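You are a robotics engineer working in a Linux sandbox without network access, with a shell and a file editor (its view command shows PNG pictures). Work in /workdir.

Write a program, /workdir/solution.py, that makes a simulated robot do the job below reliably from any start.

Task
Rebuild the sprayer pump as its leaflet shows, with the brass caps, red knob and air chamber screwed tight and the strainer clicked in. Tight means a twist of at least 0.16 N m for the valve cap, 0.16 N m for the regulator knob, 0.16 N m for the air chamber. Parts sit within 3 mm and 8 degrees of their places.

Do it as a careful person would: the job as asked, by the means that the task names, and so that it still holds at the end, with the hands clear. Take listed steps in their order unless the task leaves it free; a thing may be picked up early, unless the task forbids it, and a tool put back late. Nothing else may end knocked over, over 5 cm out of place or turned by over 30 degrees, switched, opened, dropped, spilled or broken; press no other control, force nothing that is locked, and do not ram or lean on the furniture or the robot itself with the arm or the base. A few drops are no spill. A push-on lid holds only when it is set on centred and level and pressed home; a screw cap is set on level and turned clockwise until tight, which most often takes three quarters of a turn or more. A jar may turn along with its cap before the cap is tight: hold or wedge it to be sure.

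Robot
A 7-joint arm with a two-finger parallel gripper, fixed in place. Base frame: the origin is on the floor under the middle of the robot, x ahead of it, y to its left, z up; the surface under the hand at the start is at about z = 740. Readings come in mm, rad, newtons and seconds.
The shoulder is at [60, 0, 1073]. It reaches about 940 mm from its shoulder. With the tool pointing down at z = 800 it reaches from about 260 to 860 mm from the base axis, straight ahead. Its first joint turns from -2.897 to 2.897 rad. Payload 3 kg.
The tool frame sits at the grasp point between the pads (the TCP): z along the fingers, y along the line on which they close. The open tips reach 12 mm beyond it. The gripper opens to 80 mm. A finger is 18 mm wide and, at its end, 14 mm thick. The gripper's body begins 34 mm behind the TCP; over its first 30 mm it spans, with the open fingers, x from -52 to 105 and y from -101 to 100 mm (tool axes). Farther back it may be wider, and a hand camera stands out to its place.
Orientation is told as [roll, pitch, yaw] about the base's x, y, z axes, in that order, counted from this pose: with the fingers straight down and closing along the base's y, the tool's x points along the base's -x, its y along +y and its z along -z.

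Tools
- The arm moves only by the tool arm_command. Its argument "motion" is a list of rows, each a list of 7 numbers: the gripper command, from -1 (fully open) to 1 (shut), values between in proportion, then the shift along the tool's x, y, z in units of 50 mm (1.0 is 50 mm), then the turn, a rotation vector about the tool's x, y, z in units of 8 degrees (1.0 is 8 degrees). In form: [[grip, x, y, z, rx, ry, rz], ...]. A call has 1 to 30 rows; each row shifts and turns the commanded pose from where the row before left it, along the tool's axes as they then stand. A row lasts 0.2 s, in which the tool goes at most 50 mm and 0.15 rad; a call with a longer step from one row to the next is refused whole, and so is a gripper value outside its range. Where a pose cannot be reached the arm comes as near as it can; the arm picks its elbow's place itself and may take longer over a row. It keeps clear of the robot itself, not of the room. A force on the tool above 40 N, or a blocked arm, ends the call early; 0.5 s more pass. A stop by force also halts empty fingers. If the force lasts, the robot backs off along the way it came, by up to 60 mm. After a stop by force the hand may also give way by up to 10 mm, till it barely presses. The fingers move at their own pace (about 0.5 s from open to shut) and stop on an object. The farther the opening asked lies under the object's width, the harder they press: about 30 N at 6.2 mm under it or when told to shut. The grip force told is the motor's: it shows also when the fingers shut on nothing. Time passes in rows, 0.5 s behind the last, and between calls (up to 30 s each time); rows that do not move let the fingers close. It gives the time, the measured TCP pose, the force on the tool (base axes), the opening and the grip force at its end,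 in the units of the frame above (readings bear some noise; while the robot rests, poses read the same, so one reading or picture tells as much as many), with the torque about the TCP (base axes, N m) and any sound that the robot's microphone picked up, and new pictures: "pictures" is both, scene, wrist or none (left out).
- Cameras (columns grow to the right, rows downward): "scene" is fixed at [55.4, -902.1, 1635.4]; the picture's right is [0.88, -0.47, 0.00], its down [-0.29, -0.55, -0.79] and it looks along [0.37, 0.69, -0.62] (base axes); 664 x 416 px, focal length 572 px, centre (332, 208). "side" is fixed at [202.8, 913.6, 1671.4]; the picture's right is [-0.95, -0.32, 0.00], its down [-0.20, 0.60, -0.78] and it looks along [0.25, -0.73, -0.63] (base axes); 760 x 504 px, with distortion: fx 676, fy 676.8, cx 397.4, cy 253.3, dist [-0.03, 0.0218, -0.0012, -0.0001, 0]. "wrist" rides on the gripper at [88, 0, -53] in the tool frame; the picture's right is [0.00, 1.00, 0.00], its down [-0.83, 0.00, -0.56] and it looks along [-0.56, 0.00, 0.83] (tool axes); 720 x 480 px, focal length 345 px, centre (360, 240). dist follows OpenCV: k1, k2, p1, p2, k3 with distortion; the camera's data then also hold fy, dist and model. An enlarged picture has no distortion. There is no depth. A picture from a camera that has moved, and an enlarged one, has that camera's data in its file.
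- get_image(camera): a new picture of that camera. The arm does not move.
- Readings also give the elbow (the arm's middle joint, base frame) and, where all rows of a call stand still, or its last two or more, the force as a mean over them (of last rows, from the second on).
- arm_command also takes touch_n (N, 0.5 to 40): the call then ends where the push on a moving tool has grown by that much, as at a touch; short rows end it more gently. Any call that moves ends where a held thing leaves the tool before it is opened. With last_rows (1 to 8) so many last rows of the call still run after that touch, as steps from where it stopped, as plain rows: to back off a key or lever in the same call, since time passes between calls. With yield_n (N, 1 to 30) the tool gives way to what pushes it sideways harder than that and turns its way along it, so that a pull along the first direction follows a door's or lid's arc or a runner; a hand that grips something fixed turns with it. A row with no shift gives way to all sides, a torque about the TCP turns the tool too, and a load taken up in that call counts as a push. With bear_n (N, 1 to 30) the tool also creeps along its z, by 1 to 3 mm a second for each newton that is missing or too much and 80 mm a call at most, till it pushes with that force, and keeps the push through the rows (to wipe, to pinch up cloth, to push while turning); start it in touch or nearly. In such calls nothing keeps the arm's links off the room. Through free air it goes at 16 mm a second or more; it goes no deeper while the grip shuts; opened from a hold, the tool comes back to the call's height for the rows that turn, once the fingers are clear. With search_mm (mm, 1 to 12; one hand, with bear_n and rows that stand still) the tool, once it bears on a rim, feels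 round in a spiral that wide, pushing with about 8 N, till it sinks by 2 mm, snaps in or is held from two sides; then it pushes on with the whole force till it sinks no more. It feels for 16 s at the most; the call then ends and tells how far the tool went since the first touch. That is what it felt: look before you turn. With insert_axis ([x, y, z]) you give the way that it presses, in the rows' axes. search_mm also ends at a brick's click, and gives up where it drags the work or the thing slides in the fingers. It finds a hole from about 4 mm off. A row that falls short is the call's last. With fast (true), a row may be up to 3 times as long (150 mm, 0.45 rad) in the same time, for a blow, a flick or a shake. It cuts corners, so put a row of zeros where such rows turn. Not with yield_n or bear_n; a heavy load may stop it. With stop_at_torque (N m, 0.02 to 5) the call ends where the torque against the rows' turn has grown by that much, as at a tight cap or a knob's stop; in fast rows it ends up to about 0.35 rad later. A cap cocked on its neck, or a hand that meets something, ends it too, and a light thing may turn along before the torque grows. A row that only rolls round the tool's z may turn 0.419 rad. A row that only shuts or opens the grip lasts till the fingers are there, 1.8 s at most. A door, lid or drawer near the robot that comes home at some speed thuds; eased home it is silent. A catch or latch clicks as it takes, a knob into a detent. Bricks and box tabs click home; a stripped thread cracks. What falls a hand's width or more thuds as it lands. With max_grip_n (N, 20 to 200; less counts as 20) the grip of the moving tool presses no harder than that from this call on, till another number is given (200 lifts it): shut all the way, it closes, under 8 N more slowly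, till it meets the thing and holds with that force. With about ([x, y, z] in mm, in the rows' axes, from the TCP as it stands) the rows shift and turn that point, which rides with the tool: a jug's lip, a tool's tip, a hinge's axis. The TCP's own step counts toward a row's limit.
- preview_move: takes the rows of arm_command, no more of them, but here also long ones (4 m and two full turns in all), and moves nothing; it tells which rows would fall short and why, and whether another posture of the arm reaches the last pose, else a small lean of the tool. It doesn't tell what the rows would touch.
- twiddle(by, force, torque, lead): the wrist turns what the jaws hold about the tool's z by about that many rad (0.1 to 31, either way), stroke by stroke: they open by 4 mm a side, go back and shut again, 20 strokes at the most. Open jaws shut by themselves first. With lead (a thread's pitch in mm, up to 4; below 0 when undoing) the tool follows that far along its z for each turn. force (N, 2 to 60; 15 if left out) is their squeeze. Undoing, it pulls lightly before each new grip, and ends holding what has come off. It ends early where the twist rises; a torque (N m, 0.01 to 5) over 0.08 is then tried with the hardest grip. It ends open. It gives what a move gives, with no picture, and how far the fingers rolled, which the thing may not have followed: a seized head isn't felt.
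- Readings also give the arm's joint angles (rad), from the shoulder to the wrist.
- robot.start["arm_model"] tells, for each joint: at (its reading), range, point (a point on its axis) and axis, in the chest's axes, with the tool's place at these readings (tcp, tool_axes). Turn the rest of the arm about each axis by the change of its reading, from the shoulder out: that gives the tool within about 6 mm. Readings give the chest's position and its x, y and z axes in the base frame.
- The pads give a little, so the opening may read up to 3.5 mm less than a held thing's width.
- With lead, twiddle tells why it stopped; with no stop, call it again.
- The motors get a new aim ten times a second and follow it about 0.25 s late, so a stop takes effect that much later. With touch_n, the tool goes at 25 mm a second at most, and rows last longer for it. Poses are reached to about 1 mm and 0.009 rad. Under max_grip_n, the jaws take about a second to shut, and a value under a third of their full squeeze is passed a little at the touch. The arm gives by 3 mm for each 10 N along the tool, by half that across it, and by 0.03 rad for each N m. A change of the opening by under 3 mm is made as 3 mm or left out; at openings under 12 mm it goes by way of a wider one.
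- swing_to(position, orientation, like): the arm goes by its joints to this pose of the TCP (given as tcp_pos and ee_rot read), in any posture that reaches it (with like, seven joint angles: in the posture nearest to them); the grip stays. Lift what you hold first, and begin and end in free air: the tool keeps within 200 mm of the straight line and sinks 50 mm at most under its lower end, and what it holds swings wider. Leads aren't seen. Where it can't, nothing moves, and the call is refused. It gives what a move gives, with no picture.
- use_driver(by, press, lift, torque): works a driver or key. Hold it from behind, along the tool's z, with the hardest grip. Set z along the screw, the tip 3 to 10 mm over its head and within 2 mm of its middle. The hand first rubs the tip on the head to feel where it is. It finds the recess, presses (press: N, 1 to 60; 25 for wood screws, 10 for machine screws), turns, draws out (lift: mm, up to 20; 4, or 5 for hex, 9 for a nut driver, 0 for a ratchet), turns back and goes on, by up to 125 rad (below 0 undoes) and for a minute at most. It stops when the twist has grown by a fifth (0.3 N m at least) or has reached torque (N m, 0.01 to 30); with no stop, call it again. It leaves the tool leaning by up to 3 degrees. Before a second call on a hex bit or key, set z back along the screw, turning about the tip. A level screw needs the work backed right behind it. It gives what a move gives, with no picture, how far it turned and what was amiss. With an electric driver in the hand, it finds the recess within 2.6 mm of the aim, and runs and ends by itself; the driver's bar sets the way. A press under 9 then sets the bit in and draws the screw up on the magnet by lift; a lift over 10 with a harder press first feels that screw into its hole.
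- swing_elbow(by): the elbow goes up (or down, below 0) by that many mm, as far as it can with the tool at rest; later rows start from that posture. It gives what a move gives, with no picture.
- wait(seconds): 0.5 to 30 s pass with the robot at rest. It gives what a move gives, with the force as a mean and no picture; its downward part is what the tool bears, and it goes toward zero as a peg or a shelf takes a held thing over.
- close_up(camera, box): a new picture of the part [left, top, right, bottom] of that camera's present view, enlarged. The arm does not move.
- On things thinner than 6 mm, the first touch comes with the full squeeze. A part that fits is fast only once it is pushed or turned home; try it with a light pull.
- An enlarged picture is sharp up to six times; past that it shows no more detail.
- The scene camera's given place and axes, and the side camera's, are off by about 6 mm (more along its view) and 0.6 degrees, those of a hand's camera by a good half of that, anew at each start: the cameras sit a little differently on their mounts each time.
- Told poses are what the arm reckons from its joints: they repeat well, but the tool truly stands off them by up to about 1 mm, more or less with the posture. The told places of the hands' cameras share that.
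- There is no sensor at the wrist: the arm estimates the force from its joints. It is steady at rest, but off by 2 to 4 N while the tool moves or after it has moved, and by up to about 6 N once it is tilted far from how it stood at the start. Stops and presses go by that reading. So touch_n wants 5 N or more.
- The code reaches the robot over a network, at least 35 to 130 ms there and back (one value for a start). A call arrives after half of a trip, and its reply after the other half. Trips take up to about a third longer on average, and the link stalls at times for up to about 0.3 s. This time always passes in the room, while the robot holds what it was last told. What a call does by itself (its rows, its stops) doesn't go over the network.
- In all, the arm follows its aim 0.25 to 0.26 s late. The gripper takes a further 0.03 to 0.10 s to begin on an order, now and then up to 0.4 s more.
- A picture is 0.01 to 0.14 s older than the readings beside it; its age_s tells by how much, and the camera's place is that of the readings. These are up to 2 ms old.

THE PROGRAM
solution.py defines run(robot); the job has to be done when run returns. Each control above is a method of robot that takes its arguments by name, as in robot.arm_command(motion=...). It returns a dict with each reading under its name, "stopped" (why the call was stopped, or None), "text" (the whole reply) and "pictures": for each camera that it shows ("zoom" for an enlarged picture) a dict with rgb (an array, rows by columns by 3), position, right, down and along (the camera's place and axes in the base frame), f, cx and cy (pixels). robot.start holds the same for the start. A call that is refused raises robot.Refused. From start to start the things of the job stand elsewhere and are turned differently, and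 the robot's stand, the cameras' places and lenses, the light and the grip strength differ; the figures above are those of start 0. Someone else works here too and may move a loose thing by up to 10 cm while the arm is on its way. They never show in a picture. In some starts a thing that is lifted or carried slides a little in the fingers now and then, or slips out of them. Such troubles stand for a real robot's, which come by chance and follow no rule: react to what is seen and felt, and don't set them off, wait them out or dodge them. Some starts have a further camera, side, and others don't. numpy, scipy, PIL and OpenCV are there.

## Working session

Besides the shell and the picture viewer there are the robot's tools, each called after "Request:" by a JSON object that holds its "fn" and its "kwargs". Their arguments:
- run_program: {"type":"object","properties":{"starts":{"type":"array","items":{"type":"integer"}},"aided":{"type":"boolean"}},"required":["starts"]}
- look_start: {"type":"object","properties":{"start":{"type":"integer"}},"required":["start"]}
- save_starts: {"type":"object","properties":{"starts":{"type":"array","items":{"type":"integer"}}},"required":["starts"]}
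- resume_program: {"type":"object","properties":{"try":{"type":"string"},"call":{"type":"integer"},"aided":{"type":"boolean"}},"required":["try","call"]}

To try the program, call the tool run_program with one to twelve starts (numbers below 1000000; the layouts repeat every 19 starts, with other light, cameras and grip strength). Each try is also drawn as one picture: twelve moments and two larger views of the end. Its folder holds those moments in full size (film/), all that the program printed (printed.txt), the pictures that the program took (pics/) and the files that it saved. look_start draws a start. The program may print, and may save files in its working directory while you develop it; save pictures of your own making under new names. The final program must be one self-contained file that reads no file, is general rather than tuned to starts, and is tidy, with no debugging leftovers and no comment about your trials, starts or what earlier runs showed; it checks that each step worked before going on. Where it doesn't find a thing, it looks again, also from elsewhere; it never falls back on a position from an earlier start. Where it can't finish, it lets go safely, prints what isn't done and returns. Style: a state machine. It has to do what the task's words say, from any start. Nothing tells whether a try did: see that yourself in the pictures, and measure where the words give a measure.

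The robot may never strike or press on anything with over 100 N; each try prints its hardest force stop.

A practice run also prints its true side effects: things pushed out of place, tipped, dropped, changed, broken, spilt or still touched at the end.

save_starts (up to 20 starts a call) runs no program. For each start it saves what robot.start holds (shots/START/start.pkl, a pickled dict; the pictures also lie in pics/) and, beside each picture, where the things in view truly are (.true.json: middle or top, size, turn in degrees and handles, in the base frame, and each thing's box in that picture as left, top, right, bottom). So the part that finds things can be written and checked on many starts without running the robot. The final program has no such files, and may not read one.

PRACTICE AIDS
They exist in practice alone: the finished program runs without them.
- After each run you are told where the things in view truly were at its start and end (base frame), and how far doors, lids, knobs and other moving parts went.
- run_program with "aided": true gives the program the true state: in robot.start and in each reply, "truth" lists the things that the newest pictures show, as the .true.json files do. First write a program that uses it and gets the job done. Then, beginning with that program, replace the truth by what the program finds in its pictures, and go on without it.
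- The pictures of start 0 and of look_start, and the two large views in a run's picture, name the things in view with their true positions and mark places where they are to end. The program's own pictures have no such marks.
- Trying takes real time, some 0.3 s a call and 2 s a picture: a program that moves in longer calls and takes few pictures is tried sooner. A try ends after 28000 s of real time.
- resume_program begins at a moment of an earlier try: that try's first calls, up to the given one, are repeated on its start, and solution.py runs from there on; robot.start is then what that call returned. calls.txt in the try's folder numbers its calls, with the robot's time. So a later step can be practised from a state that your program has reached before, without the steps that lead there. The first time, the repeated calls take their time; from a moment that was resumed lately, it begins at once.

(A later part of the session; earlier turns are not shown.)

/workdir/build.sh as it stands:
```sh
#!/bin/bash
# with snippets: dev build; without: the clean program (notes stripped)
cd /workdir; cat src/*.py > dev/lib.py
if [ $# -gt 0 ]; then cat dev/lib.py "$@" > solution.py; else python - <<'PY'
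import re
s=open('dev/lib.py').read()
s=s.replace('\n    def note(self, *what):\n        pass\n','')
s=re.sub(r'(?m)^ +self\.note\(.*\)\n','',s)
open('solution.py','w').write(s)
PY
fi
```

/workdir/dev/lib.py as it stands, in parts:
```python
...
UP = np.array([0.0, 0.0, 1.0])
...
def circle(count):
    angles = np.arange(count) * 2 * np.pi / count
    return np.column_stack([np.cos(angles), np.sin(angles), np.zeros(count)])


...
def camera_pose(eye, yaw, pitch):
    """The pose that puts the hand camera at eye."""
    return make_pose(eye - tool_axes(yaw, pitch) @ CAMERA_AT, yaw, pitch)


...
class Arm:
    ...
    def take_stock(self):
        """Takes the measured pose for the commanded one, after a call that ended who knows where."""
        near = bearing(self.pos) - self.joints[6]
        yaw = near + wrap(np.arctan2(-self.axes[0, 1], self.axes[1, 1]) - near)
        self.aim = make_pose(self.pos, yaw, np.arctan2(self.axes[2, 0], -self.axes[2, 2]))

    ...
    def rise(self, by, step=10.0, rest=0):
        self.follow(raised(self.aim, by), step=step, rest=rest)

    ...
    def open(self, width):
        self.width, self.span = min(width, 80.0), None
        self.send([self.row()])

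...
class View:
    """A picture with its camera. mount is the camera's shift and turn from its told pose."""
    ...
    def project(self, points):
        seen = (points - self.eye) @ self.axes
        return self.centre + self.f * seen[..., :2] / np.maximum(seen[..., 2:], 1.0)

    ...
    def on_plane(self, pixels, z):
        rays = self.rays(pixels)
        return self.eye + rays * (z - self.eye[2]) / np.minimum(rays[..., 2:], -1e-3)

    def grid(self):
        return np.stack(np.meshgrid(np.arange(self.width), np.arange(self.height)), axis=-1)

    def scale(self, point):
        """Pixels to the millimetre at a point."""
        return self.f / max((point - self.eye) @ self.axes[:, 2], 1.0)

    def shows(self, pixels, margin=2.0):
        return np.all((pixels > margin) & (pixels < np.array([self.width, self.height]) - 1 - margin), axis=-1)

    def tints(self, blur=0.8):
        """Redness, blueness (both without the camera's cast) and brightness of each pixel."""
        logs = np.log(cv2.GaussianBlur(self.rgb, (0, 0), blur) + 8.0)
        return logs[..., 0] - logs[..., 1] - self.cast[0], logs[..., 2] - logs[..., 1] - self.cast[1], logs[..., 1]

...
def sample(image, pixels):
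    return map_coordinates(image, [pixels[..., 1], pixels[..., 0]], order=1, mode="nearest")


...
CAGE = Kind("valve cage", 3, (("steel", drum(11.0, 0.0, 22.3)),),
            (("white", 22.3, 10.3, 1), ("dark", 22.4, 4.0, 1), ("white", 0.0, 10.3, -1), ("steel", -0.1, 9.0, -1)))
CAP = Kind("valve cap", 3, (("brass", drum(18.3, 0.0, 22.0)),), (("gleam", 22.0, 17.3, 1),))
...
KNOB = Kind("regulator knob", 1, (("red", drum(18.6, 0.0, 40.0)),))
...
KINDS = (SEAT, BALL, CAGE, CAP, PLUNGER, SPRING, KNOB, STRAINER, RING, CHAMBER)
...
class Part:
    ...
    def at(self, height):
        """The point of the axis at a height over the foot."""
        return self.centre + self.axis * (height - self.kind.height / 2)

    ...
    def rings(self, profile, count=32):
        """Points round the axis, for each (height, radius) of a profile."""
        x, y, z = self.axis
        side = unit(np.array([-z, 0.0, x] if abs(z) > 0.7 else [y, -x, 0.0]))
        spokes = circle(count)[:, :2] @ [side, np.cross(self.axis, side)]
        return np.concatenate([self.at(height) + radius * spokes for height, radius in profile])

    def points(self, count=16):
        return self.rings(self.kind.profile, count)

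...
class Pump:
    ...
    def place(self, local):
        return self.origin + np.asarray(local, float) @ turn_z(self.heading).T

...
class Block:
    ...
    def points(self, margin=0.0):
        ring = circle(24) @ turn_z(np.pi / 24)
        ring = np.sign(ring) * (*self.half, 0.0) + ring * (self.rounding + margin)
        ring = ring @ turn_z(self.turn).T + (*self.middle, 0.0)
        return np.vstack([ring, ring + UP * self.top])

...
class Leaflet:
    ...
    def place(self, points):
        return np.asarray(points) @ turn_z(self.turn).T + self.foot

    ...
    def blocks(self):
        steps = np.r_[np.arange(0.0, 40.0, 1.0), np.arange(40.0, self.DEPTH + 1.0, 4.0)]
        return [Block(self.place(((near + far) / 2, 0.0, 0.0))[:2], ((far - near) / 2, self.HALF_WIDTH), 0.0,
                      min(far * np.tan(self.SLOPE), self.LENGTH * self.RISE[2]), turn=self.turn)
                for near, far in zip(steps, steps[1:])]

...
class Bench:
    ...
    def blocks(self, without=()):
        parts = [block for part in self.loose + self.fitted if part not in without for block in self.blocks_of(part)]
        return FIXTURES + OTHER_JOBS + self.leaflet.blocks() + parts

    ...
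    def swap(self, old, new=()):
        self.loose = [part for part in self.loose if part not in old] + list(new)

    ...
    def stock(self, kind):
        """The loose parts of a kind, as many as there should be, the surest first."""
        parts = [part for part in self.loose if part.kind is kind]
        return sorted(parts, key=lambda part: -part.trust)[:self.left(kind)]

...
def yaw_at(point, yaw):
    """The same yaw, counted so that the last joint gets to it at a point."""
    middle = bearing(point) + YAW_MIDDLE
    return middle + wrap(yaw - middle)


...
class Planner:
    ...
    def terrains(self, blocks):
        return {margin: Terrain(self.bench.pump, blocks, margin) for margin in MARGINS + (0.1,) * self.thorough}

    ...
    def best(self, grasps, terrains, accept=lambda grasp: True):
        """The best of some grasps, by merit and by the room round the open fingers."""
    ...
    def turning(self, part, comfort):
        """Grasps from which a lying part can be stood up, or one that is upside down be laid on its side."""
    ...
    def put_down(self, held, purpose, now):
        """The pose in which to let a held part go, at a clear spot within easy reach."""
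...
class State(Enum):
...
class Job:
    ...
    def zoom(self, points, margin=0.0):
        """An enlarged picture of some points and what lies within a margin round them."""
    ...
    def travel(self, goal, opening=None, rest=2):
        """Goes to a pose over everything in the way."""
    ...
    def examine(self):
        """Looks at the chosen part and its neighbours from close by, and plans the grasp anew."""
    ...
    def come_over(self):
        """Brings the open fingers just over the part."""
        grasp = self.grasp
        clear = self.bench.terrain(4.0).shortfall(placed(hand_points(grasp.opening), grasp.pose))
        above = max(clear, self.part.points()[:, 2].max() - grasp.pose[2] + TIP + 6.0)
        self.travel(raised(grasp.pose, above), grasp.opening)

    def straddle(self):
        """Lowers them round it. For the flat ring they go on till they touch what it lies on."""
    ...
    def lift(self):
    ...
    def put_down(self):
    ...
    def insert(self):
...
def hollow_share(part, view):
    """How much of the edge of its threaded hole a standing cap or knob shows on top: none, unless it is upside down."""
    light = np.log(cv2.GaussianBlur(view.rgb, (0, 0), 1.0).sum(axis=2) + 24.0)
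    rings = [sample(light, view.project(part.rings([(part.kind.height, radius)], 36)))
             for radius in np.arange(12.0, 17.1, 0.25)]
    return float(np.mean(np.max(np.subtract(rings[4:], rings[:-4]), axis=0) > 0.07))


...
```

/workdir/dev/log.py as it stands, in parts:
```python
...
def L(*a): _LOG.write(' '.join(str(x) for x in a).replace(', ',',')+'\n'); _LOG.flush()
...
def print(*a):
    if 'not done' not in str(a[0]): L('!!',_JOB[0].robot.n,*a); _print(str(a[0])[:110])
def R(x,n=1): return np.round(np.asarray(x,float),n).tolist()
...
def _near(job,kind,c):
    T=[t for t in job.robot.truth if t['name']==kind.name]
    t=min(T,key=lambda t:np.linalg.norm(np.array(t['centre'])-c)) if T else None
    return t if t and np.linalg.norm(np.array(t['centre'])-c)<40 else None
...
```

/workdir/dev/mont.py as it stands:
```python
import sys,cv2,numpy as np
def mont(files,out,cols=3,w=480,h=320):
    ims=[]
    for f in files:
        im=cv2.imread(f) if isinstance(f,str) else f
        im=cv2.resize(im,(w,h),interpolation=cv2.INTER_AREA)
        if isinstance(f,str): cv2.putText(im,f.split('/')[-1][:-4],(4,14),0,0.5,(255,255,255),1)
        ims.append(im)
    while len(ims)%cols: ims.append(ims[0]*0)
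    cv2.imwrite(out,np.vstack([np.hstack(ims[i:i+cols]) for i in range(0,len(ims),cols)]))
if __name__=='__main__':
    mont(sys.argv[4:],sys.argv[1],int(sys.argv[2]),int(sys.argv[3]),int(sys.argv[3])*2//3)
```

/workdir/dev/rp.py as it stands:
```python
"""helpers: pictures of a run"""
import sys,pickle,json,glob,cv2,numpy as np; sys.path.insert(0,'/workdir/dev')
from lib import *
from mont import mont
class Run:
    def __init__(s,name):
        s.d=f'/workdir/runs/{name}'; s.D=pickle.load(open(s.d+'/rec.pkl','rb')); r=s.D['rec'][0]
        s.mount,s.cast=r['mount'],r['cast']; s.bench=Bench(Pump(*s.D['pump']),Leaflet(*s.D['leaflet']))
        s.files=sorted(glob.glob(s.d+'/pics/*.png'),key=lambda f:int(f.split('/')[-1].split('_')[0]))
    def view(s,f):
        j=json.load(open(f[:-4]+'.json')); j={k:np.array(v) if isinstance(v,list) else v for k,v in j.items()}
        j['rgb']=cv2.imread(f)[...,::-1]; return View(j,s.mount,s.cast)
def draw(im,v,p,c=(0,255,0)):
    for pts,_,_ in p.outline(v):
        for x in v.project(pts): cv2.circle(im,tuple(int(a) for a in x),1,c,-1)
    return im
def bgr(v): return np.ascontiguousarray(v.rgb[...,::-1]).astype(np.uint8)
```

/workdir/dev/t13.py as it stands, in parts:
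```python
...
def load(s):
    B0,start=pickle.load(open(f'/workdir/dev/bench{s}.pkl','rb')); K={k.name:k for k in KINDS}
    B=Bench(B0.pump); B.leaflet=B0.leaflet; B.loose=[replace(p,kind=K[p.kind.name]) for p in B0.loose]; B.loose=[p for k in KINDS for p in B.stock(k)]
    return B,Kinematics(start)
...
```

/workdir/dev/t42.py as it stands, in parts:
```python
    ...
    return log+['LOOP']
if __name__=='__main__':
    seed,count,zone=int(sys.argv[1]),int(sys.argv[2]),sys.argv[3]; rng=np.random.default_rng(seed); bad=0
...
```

View /workdir/dev/m1.png

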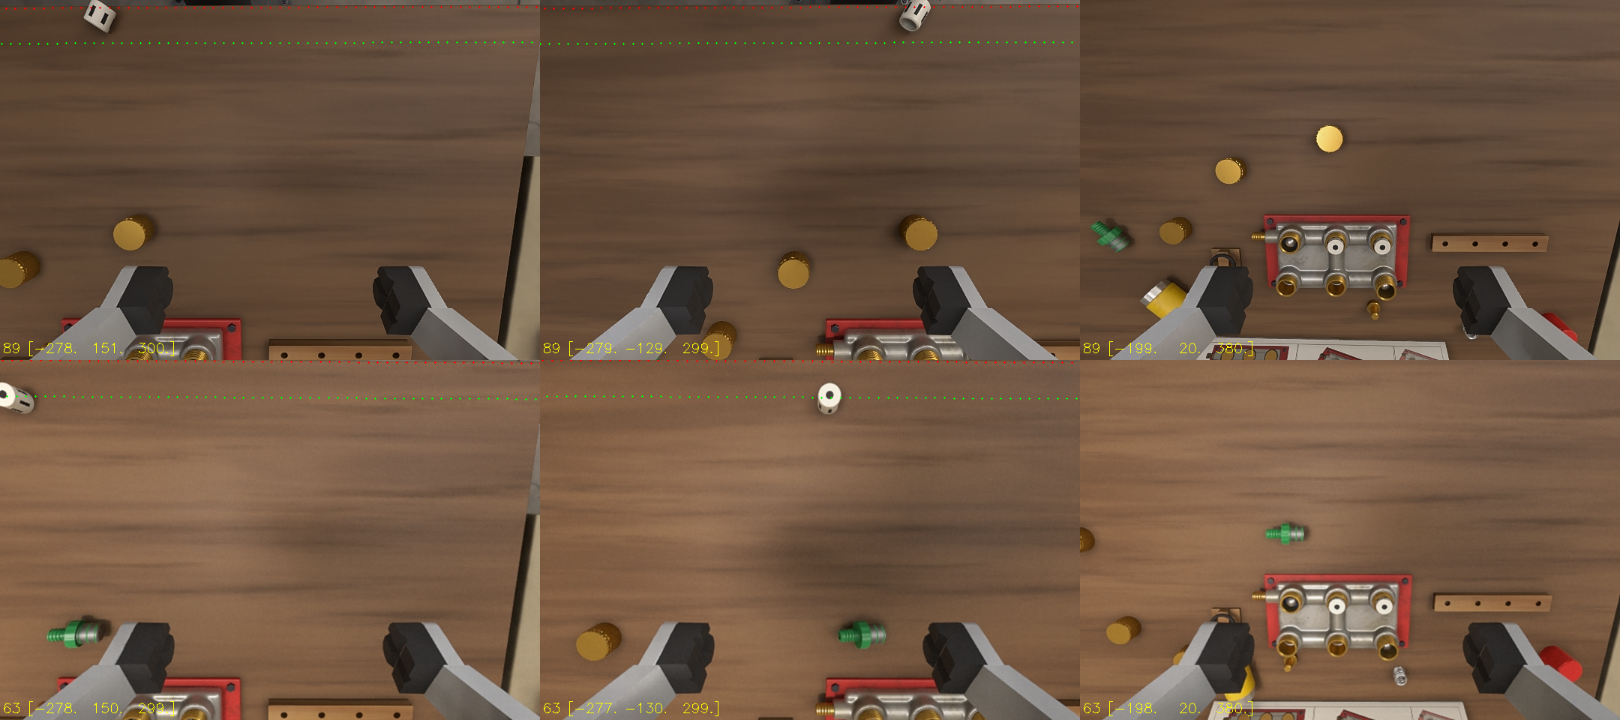

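```bash
cd /workdir && cat > dev/t46.py <<'E'
import sys; sys.path.insert(0,'/workdir/dev')
from t13 import *
for s in range(19):
    B,K=load(s); st=pickle.load(open(f'/workdir/shots/{s}/start.pkl','rb')); out=[]
    for cam in ('scene','side'):
        if cam not in st['pictures']: continue
        v=View(st['pictures'][cam]); r,b,l=v.tints(); xs=np.arange(-470,-340,2.0); E=[]
        for y in (-400,-250,200,350):
            P=v.project(B.pump.place(np.array([(x,y,0.) for x in xs])))
            if not v.shows(P).all(): continue
            w=sample(r-b,P); d=np.convolve(w,[1,1,1,0,-1,-1,-1],'same'); d[:4]=d[-4:]=0
            if d.max()>0.5: E.append(int(xs[np.argmax(d)]))
        out.append(E)
    print(s,round(np.hypot(*B.pump.origin[:2])),out,end=' | ')
E
python dev/t46.py; echo; cat > dev/ends.py <<'E'

# ---- experiment: lay parts down and look at both ends
def setup(job):
    rng=np.random.default_rng(job.seed); D=[]
    def choose():
        arm,bench,PL=job.arm,job.bench,job.planner
        for kind in (CAGE,CAP,KNOB,CAP):
          try:
            parts=[p for p in bench.stock(kind) if p.upright]
            def lay(p):
                q=replace(p,axis=-p.axis); g=PL.best(PL.turning(q,lambda y:0.0),PL.terrains(bench.blocks([p])))
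                return g
            opts=[(g,p) for p in parts if (g:=lay(p))]
            if not opts: continue
            job.grasp,job.part=max(opts,key=lambda o:o[0].merit); job.examine(); p=job.part; job.grasp=lay(p)
            job.part=replace(p,axis=-p.axis); bench.swap([p],[job.part]); job.come_over(); job.straddle(); job.lift(); job.put_down()
            bench.upset.add(kind); job.part=bench.loose[-1]; job.part.axis=-job.part.axis; job.part.match=0; job.grasp=None; job.setbacks=0
            job.examine(); p=job.part; t=_near(job,kind,p.centre)
            L('LAID',kind.name,p.kind.name,R(p.axis,2),f'{p.match:.2f}',t and t['tilt'])
            if not p.lying: continue
            for end in (1,-1):
                for slant in (0.6,0.85):
                    yaw=yaw_at(p.centre,np.arctan2(*(-end*p.axis)[1::-1]))
                    job.travel(camera_pose(p.centre+170.0*(UP+slant*end*p.axis),yaw,0.0 if slant<0.7 else -0.1),60.0)
                    v=job.zoom(p.points(),14.0)
                    D.append(dict(kind=p.kind.name,pic=v.picture,mount=job.mount,cast=job.cast,centre=p.centre,axis=p.axis,end=end,slant=slant))
          except Trouble as e:
            L('!!',e); arm.take_stock(); arm.open(60); job.held=None; arm.rise(40)
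        pickle.dump(D,open('ends.pkl','wb')); job.todo=[]
        return State.LEAVE
    job.choose=choose
E
./build.sh dev/log.py dev/ends.py
```

```text
0 673 [[-434, -432], [-432, -432, -434, -432]] | 1 673 [[-424, -426, -432, -432], [-424, -424]] | 2 667 [[-428, -426, -422], [-426, -422, -420]] | 3 667 [[-418, -418], [-412, -412]] | 4 732 [[-420, -420], [-426, -428, -426, -426]] | 5 697 [[-438, -438, -434], [-420, -420]] | 6 664 [[-414, -418], [-442, -448, -448, -446]] | 7 722 [[-422, -420], [-426, -426]] | 8 667 [[-422, -424], [-422, -420]] | 9 673 [[-422, -424], [-430, -428]] | 10 665 [[-430, -386], [-350, -424, -426]] | 11 696 [[-432, -432], [-416]] | 12 670 [[-422, -424, -424], [-418, -418]] | 13 665 [[-436], [-420, -418, -418]] | 14 665 [[-414, -412], [-424, -424, -424, -424]] | 15 667 [[-432, -432], [-426]] | 16 667 [[-416, -420, -416], [-420, -420]] | 17 664 [[-434], [-426, -426]] | 18 673 [[], [-428, -430, -430]] | 
```

Request:
{"fn": "run_program", "kwargs": {"starts": [77,63,89,70,72], "aided": true}}

```text
start 77: the program ran to its end; ended at 272 s after 153 calls; force stops 0; side effects: none; picture: runs/039_start77/film.png
truly, at the start (base frame, mm): valve seat middle [771.0, -71.0, 744.0], turned -114.0 degrees; valve ball middle [563.0, -47.0, 748.0], turned -172.0 degrees; valve seat middle [419.0, 44.0, 744.0], turned 174.0 degrees; valve ball middle [589.0, 7.0, 748.0], turned -68.0 degrees; valve seat middle [530.0, 81.0, 744.0], turned -44.0 degrees; valve ball middle [751.0, 95.0, 748.0], turned -59.0 degrees; valve seat middle [542.0, 6.0, 744.0], turned -37.0 degrees; valve ball middle [790.0, 38.0, 748.0], turned -165.0 degrees; valve cage middle [855.0, 155.0, 751.0], turned -94.0 degrees; valve cage middle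 [474.0, 114.0, 751.0], turned 44.0 degrees; valve cage middle [680.0, 287.0, 751.0], turned 35.0 degrees; regulator plunger middle [572.0, 182.0, 754.0], turned -167.0 degrees; regulator spring middle [505.0, 237.0, 751.0], turned 53.0 degrees; sealing ring middle [680.0, -285.0, 757.0], turned -90.0 degrees; valve cap middle [509.0, -466.0, 751.0], turned 65.0 degrees; valve cap middle [543.0, -124.0, 751.0], turned -45.0 degrees
truly, at the end (base frame, mm): valve seat middle [771.0, -71.0, 744.0], turned -114.0 degrees; valve ball middle [563.0, -47.0, 748.0], turned -172.0 degrees; valve seat middle [419.0, 44.0, 744.0], turned 174.0 degrees; valve ball middle [589.0, 7.0, 748.0], turned -68.0 degrees; valve seat middle [530.0, 81.0, 744.0], turned -44.0 degrees; valve ball middle [751.0, 95.0, 748.0], turned -59.0 degrees; valve seat middle [542.0, 6.0, 744.0], turned -37.0 degrees; valve ball middle [790.0, 38.0, 748.0], turned -165.0 degrees; valve cage middle [489.0, -17.0, 751.0], turned 161.0 degrees; valve cage middle [474.0, 114.0, 751.0], turned 44.0 degrees; valve cage middle [680.0, 287.0, 751.0], turned 35.0 degrees; regulator plunger middle [572.0, 182.0, 754.0], turned -167.0 degrees; regulator spring middle [505.0, 237.0, 751.0], turned 53.0 degrees; sealing ring middle [680.0, -285.0, 757.0], turned -90.0 degrees; valve cap middle [509.0, -466.0, 751.0], turned 65.0 degrees; valve cap middle [468.0, -166.0, 751.0], turned -52.0 degrees
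the valve cage is not where it was

start 63: the program ran to its end; ended at 332 s after 183 calls; force stops 0; side effects: none; picture: runs/039_start63/film.png
truly, at the start (base frame, mm): valve seat middle [466.0, -16.0, 744.0], turned 67.0 degrees; valve ball middle [607.0, 329.0, 748.0], turned -178.0 degrees; valve seat middle [773.0, 280.0, 744.0], turned -51.0 degrees; valve ball middle [527.0, 303.0, 748.0], turned -34.0 degrees; valve seat middle [708.0, 152.0, 744.0], turned -54.0 degrees; valve ball middle [820.0, 38.0, 748.0], turned 91.0 degrees; valve seat middle [497.0, 208.0, 744.0], turned 74.0 degrees; valve ball middle [800.0, -12.0, 748.0], turned 14.0 degrees; valve cage middle [526.0, -27.0, 751.0], turned -85.0 degrees; valve cage middle [787.0, 194.0, 751.0], turned 72.0 degrees; valve cage middle [630.0, 383.0, 751.0], turned 147.0 degrees; regulator plunger middle [746.0, -88.0, 754.0], turned 171.0 degrees; regulator spring middle [772.0, 89.0, 751.0], turned 73.0 degrees; sealing ring middle [680.0, -185.0, 757.0], turned -90.0 degrees; valve cap middle [740.0, -249.0, 751.0], turned -161.0 degrees; valve cap middle [691.0, -342.0, 751.0], turned 166.0 degrees
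truly, at the end (base frame, mm): 
the valve cage is not where it was

start 89: the program ran to its end; ended at 309 s after 178 calls; force stops 0; side effects: none; picture: runs/039_start89/film.png
truly, at the start (base frame, mm): valve seat middle [537.0, -218.0, 744.0], turned -120.0 degrees; valve ball middle [777.0, -370.0, 748.0], turned 141.0 degrees; valve seat middle [394.0, -409.0, 744.0], turned -113.0 degrees; valve ball middle [583.0, -127.0, 748.0], turned 42.0 degrees; valve seat middle [687.0, -368.0, 744.0], turned -95.0 degrees; valve ball middle [619.0, -490.0, 748.0], turned -168.0 degrees; valve seat middle [343.0, -248.0, 744.0], turned -180.0 degrees; valve ball middle [591.0, -387.0, 748.0], turned 104.0 degrees; valve cage middle [469.0, -610.0, 751.0], turned 104.0 degrees; valve cage middle [702.0, -153.0, 751.0], turned 167.0 degrees; valve cage middle [651.0, -449.0, 751.0], turned -7.0 degrees; regulator plunger middle [574.0, -503.0, 754.0], turned 128.0 degrees; regulator spring middle [715.0, -418.0, 751.0], turned 127.0 degrees; sealing ring middle [350.0, -612.0, 757.0], turned -135.0 degrees; valve cap middle [331.0, -357.0, 751.0], turned -178.0 degrees; valve cap middle [263.0, -490.0, 751.0], turned -95.0 degrees
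truly, at the end (base frame, mm): valve seat middle [537.0, -218.0, 744.0], turned -120.0 degrees; valve ball middle [777.0, -370.0, 748.0], turned 141.0 degrees; valve seat middle [394.0, -409.0, 744.0], turned -113.0 degrees; valve ball middle [583.0, -127.0, 748.0], turned 42.0 degrees; valve seat middle [687.0, -368.0, 744.0], turned -95.0 degrees; valve ball middle [619.0, -490.0, 748.0], turned -168.0 degrees; valve seat middle [343.0, -248.0, 744.0], turned -180.0 degrees; valve ball middle [591.0, -387.0, 748.0], turned 104.0 degrees; valve cage middle [469.0, -610.0, 751.0], turned 104.0 degrees; valve cage middle [628.0, -197.0, 751.0], turned -57.0 degrees; valve cage middle [651.0, -449.0, 751.0], turned -7.0 degrees; regulator plunger middle [574.0, -503.0, 754.0], turned 128.0 degrees; regulator spring middle [715.0, -418.0, 751.0], turned 127.0 degrees; sealing ring middle [350.0, -612.0, 757.0], turned -135.0 degrees; valve cap middle [355.0, -363.0, 759.0], turned 123.0 degrees; valve cap middle [295.0, -496.0, 759.0], turned 129.0 degrees

start 70: the program ran to its end; ended at 289 s after 173 calls; force stops 0; side effects: none; picture: runs/039_start70/film.png
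truly, at the start (base frame, mm): valve seat middle [537.0, -218.0, 744.0], turned -120.0 degrees; valve ball middle [777.0, -370.0, 748.0], turned 141.0 degrees; valve seat middle [394.0, -409.0, 744.0], turned -113.0 degrees; valve ball middle [583.0, -127.0, 748.0], turned 42.0 degrees; valve seat middle [687.0, -368.0, 744.0], turned -95.0 degrees; valve ball middle [619.0, -490.0, 748.0], turned -168.0 degrees; valve seat middle [343.0, -248.0, 744.0], turned -180.0 degrees; valve ball middle [591.0, -387.0, 748.0], turned 104.0 degrees; valve cage middle [469.0, -610.0, 751.0], turned 104.0 degrees; valve cage middle [702.0, -153.0, 751.0], turned 167.0 degrees; valve cage middle [651.0, -449.0, 751.0], turned -7.0 degrees; regulator plunger middle [574.0, -503.0, 754.0], turned 128.0 degrees; regulator spring middle [715.0, -418.0, 751.0], turned 127.0 degrees; sealing ring middle [350.0, -612.0, 757.0], turned -135.0 degrees; valve cap middle [331.0, -357.0, 751.0], turned -178.0 degrees; valve cap middle [263.0, -490.0, 751.0], turned -95.0 degrees
truly, at the end (base frame, mm): valve seat middle [537.0, -218.0, 744.0], turned -120.0 degrees; valve ball middle [777.0, -370.0, 748.0], turned 141.0 degrees; valve seat middle [394.0, -409.0, 744.0], turned -113.0 degrees; valve ball middle [583.0, -127.0, 748.0], turned 42.0 degrees; valve seat middle [687.0, -368.0, 744.0], turned -95.0 degrees; valve ball middle [619.0, -490.0, 748.0], turned -168.0 degrees; valve seat middle [343.0, -248.0, 744.0], turned -180.0 degrees; valve ball middle [591.0, -387.0, 748.0], turned 104.0 degrees; valve cage middle [469.0, -610.0, 751.0], turned 104.0 degrees; valve cage middle [627.0, -196.0, 751.0], turned 119.0 degrees; valve cage middle [651.0, -449.0, 751.0], turned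 -7.0 degrees; regulator plunger middle [574.0, -503.0, 754.0], turned 128.0 degrees; regulator spring middle [715.0, -418.0, 751.0], turned 127.0 degrees; sealing ring middle [350.0, -612.0, 757.0], turned -135.0 degrees; valve cap middle [343.0, -362.0, 759.0], turned -37.0 degrees; valve cap middle [294.0, -495.0, 759.0], turned 128.0 degrees

start 72: the program ran to its end; ended at 269 s after 159 calls; force stops 0; side effects: none; picture: runs/039_start72/film.png
truly, at the start (base frame, mm): valve seat middle [621.0, -277.0, 744.0], turned -56.0 degrees; valve ball middle [552.0, 115.0, 748.0], turned 169.0 degrees; valve seat middle [512.0, 161.0, 744.0], turned -114.0 degrees; valve ball middle [742.0, 57.0, 748.0], turned -86.0 degrees; valve seat middle [737.0, 211.0, 744.0], turned -71.0 degrees; valve ball middle [596.0, 200.0, 748.0], turned 60.0 degrees; valve seat middle [538.0, 314.0, 744.0], turned 32.0 degrees; valve ball middle [820.0, -50.0, 748.0], turned -114.0 degrees; valve cage middle [587.0, 251.0, 751.0], turned -132.0 degrees; valve cage middle [407.0, 137.0, 751.0], turned 88.0 degrees; valve cage middle [535.0, -24.0, 751.0], turned -25.0 degrees; regulator plunger middle [557.0, 96.0, 754.0], turned 56.0 degrees; regulator spring middle [716.0, 331.0, 751.0], turned -144.0 degrees; sealing ring middle [680.0, -235.0, 757.0], turned -90.0 degrees; valve cap middle [504.0, -131.0, 751.0], turned -163.0 degrees; valve cap middle [784.0, -293.0, 751.0], turned 12.0 degrees
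truly, at the end (base frame, mm): 
the valve cage is not where it was
```

```bash
cd /workdir; grep -hE "LAID|!!" runs/039*/log.txt | cut -c1-90 | tr '\n' ';'; cat > dev/t47.py <<'E'
import sys; sys.path.insert(0,'/workdir/dev')
from rp import *
K={k.name:k for k in KINDS}; DATA=[]
for s in (77,63,89,70,72):
    for d in pickle.load(open(f'/workdir/runs/039_start{s}/ends.pkl','rb')):
        DATA.append((s,d['slant'],Part(K[d['kind']],d['centre'],d['axis']*d['end']),View(d['pic'],d['mount'],d['cast'])))
if __name__=='__main__':
    ims=[]
    for i,(s,sl,p,v) in enumerate(DATA):
        if sl>0.7: continue
        c=v.project(p.centre[None])[0]; r=v.scale(p.centre)*(p.kind.radius+12)
        im=cv2.resize(cv2.getRectSubPix(bgr(v),(int(2*r),int(2*r)),tuple(map(float,c))),(170,170),interpolation=cv2.INTER_AREA)
        d=v.project(p.at(p.kind.height)[None])[0]-c; cv2.circle(im,tuple(int(x) for x in 85+d/r*85),1,(0,255,0),-1)
        cv2.putText(im,f"{i} s{s}",(3,14),0,0.45,(0,255,255)); ims.append(im)
    ims+= [ims[0]*0]*(-len(ims)%8)
    cv2.imwrite('/workdir/dev/m1.png',np.vstack([np.hstack(ims[i:i+8]) for i in range(0,len(ims),8)]))
E
python dev/t47.py
```

```text
!! 61 the valve cage is not where it was;LAID valve cage valve cage [-1.0,-0.01,-0.0] 0.00 None;LAID valve cap valve cap [0.23,-0.97,-0.0] 0.95 None;LAID regulator knob regulator knob [0.76,0.65,0.0] 0.94 None;LAID valve cap valve cap [0.15,-0.99,-0.0] 0.93 None;LAID valve cage valve cage [0.88,0.47,0.0] 0.94 90;LAID valve cap valve cap [0.61,0.79,0.0] 0.92 90;LAID regulator knob regulator knob [-0.05,1.0,0.0] 0.95 None;LAID valve cap valve cap [-0.79,-0.62,-0.0] 0.92 90;!! 56 the valve cage is not where it was;LAID valve cage valve cage [0.08,1.0,-0.0] 0.00 None;!! there is no free way;LAID valve cap valve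 cap [-0.78,-0.63,-0.0] 0.79 None;LAID regulator knob regulator knob [0.41,0.91,0.0] 0.93 None;!! there is no free way;LAID valve cap valve cap [-0.6,-0.8,-0.0] 0.79 None;!! 58 the valve cage is not where it was;LAID valve cage valve cage [0.28,-0.96,-0.0] 0.00 180;!! the fingers hold no valve cap;LAID regulator knob regulator knob [-0.35,0.94,0.0] 0.95 None;LAID valve cap valve cap [-0.63,-0.77,-0.0] 0.80 None;LAID valve cage valve cage [0.83,0.55,0.0] 0.94 90;LAID valve cap valve cap [-0.84,-0.54,-0.0] 0.92 90;LAID regulator knob regulator knob [-0.06,1.0,0.0] 0.96 None;LAID valve cap valve cap [-0.78,-0.63,-0.0] 0.93 90;
```

View /workdir/dev/m1.png

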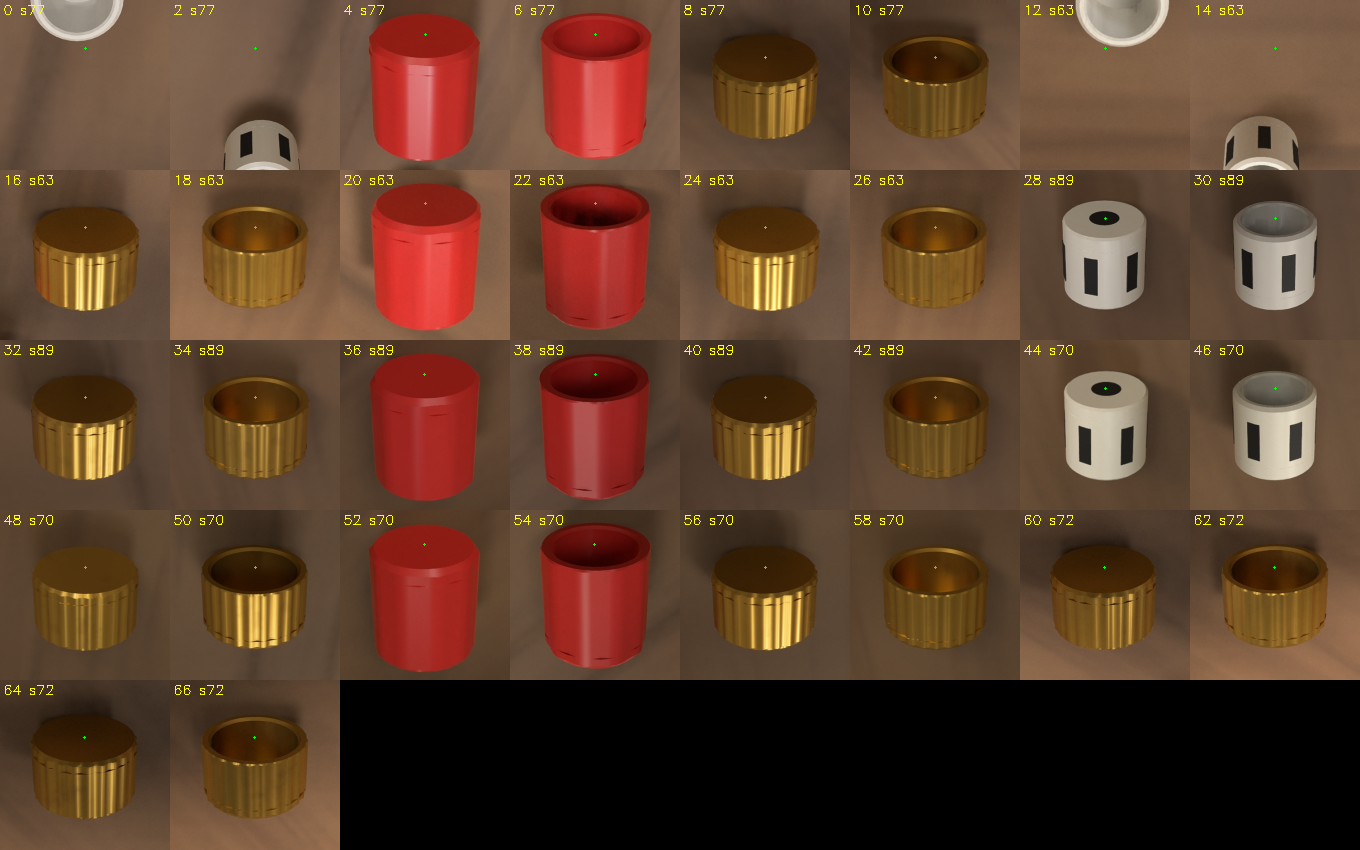

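```bash
cd /workdir && cat > dev/t48.py <<'E'
import sys; sys.path.insert(0,'/workdir/dev')
from t47 import *
def dot(part,view):
    light=np.log(cv2.GaussianBlur(view.rgb,(0,0),1.0).sum(axis=2)+24.0)
    a,b=(np.median(sample(light,view.project(part.rings([(part.kind.height,r)],36)))) for r in (7.0,2.0)); return a-b
out={}
for i,(s,sl,p,v) in enumerate(DATA):
    if i in (0,1,2,3,12,13,14,15): continue
    out.setdefault((p.kind.name[-4:],sl),[]).append(round(float(dot(p,v) if p.kind is CAGE else hollow_share(p,v)),2))
for k,v in out.items(): print(k,v)

def windows(part,view):
    """The direction of the dark windows on a lying cage"""
    light=np.log(cv2.GaussianBlur(view.rgb,(0,0),1.0).sum(axis=2)+24.0)
    spots=view.on_plane(view.grid(),part.centre[2]+0.8*CAGE.radius)[...,:2]
    off=np.linalg.norm(spots-part.centre[:2],axis=-1)
    dark=(light<np.percentile(light[off<9.0],75)-0.9)
    count,labels=cv2.connectedComponents(dark.astype(np.uint8)); res=[]
    for label in np.unique(labels[off<9.0]):
        if label==0: continue
        pts=spots[labels==label]
        if len(pts)<20: continue
        values,vectors=np.linalg.eigh(np.cov(pts.T)); w,l=np.sqrt(12*values); res.append((round(w,1),round(l,1),round(np.degrees(np.arctan2(*vectors[::-1,1])-np.arctan2(part.axis[1],part.axis[0]))+90)%180-90))
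    return res
for name in ('038_start89','038_start77','038_start63','039_start89','039_start70'):
    for r in Run(name).D['rec']:
        if r['what']=='exam' and abs(r['axis'][2])<0.5 and r['kind'] in('valve cage','regulator spring'):
            print(r['n'],[tuple(map(float,x)) for x in windows(Part(CAGE,r['centre'],r['axis']),View(r['pic'],r['mount'],r['cast']))],end=' | ')
E
python dev/t48.py
```

```text
('knob', 0.6) [0.25, 0.94, 0.56, 0.69, 0.25, 0.92, 0.0, 0.97]
('knob', 0.85) [0.25, 1.0, 0.56, 1.0, 0.22, 1.0, 0.0, 1.0]
(' cap', 0.6) [0.36, 0.94, 0.22, 0.75, 0.28, 0.75, 0.53, 0.86, 0.44, 0.83, 0.0, 1.0, 0.25, 0.83, 0.42, 1.0, 0.39, 0.94]
(' cap', 0.85) [0.28, 0.83, 0.22, 0.86, 0.25, 0.83, 0.14, 0.75, 0.39, 0.81, 0.0, 0.81, 0.31, 0.75, 0.39, 0.97, 0.42, 0.92]
('cage', 0.6) [1.58, -0.13, 1.57, -0.12]
('cage', 0.85) [1.61, -0.05, 1.61, -0.07]
459 [(3.3, 10.9, 0.0), (2.5, 10.6, 0.0)] | 479 [(3.3, 11.0, 0.0), (2.5, 10.7, 0.0)] | 517 [(3.0, 10.9, -90.0), (3.0, 10.8, -90.0)] | 535 [(3.2, 10.8, -1.0), (2.8, 10.9, 0.0)] | 578 [(32.7, 62.8, 47.0), (2.4, 10.7, -1.0), (3.4, 10.9, 0.0)] | 637 [(2.2, 10.8, 0.0), (3.3, 10.9, 0.0)] | 661 [(3.3, 10.8, 0.0), (2.5, 10.9, 0.0)] | 683 [(2.3, 10.7, 0.0), (3.4, 10.9, 0.0)] | 727 [(2.3, 10.7, 0.0), (3.4, 10.9, 0.0), (1.1, 10.6, 0.0)] | 750 [(3.4, 10.9, 0.0), (2.0, 10.7, 0.0)] | 547 [(3.0, 10.9, 0.0), (3.1, 10.8, 0.0)] | 565 [(1.9, 10.8, 0.0), (3.5, 11.0, 0.0)] | 601 [(3.4, 10.9, -90.0), (1.6, 10.7, -90.0), (1.8, 10.7, -89.0)] | 489 [(3.3, 10.7, 0.0), (2.1, 10.8, 0.0)] | 56 [(3.3, 10.9, 0.0), (2.5, 10.9, 0.0)] | 56 [(3.0, 10.8, 0.0), (3.0, 10.9, 0.0)] | 
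```

```bash
cd /workdir && cat > dev/t49.py <<'E'
import sys; sys.path.insert(0,'/workdir/dev')
from t47 import *
def f(part,view,hi):
    light=np.log(cv2.GaussianBlur(view.rgb,(0,0),1.0).sum(axis=2)+24.0)
    rings=np.array([sample(light,view.project(part.rings([(part.kind.height,r)],36))) for r in np.arange(12.0,hi,0.25)])
    return float(np.median(np.max(rings[4:]-rings[:-4],axis=0)))
def g(part,view,hi):
    light=np.log(cv2.GaussianBlur(view.rgb,(0,0),1.0).sum(axis=2)+24.0)
    rings=np.array([sample(light,view.project(part.rings([(part.kind.height,r)],36))) for r in np.arange(2.0,hi,1.0)])
    return float(np.subtract(*np.percentile(rings,(90,10))))
for fn,hi in ((f,16.1),(f,17.1),(g,13.1)):
    for kind in (CAP,KNOB):
        v=[round(fn(p,v,hi),2) for s,sl,p,v in DATA if p.kind is kind]
        print(fn.__name__,hi,kind.name[-4:],'closed',sorted(v[0::4]+v[1::4])[::-1][:8],'open',sorted(v[2::4]+v[3::4])[:8])
E
python dev/t49.py
```

```text
f 16.1  cap closed [0.04, 0.04, 0.04, 0.03, 0.03, 0.03, 0.03, 0.03] open [0.1, 0.17, 0.21, 0.25, 0.25, 0.26, 0.29, 0.32]
f 16.1 knob closed [0.02, 0.02, 0.01, 0.01, 0.01, 0.01, 0.01, 0.01] open [0.03, 0.04, 0.09, 0.15, 0.19, 0.2, 0.23, 0.23]
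f 17.1  cap closed [0.07, 0.06, 0.06, 0.05, 0.05, 0.04, 0.04, 0.04] open [0.24, 0.25, 0.27, 0.27, 0.27, 0.28, 0.32, 0.33]
f 17.1 knob closed [0.12, 0.11, 0.02, 0.01, 0.01, 0.01, 0.01, 0.01] open [0.12, 0.15, 0.16, 0.16, 0.19, 0.27, 0.3, 0.31]
g 13.1  cap closed [0.21, 0.21, 0.15, 0.14, 0.11, 0.11, 0.11, 0.11] open [0.15, 0.22, 0.22, 0.23, 0.23, 0.25, 0.26, 0.27]
g 13.1 knob closed [0.04, 0.03, 0.02, 0.02, 0.02, 0.02, 0.01, 0.01] open [0.2, 0.47, 0.54, 0.57, 0.6, 0.61, 0.68, 0.86]
```

```bash
cd /workdir && cat > dev/t49.py <<'E'
import sys; sys.path.insert(0,'/workdir/dev')
from t47 import *
import glob
def f(part,view,hi,th):
    light=np.log(cv2.GaussianBlur(view.rgb,(0,0),1.0).sum(axis=2)+24.0)
    rings=np.array([sample(light,view.project(part.rings([(part.kind.height,r)],36))) for r in np.arange(12.0,hi,0.25)])
    return float(np.mean(np.max(rings[4:]-rings[:-4],axis=0)>th))
UPS=[]
for d in glob.glob('/workdir/runs/03[2-9]*/rec.pkl'):
    for r in pickle.load(open(d,'rb')).get('rec',[]):
        if r['what']=='exam' and r['kind'] in ('valve cap','regulator knob') and abs(r['axis'][2])>0.9:
            UPS.append((r['axis'][2]<0,Part(K[r['kind']],r['centre'],UP),View(r['pic'],r['mount'],r['cast'])))
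for hi,th in ((16.3,0.06),(16.6,0.07),(16.6,0.05),(17.1,0.07)):
    v=[round(f(p,v,hi,th),2) for s,sl,p,v in DATA if p.kind is not CAGE]
    u=[(inv,round(f(p,v,hi,th),2)) for inv,p,v in UPS]
    print(hi,th,'closed',sorted(v[0::4]+v[1::4])[::-1][:4],'open',sorted(v[2::4]+v[3::4])[:4],'upright',sorted(x for i,x in u if not i)[::-1][:3],'inv',sorted(x for i,x in u if i)[:3],len(u))
E
python dev/t49.py
```

```text
16.3 0.06 closed [0.19, 0.14, 0.11, 0.08] open [0.53, 0.56, 0.67, 0.69] upright [0.14, 0.06, 0.03] inv [1.0, 1.0, 1.0] 122
16.6 0.07 closed [0.33, 0.14, 0.11, 0.11] open [0.53, 0.53, 0.67, 0.72] upright [0.11, 0.06, 0.0] inv [1.0, 1.0, 1.0] 122
16.6 0.05 closed [0.36, 0.33, 0.28, 0.22] open [0.61, 0.64, 0.72, 0.75] upright [0.14, 0.06, 0.03] inv [1.0, 1.0, 1.0] 122
17.1 0.07 closed [0.56, 0.56, 0.53, 0.44] open [0.69, 0.75, 0.75, 0.75] upright [0.11, 0.06, 0.0] inv [1.0, 1.0, 1.0] 122
```

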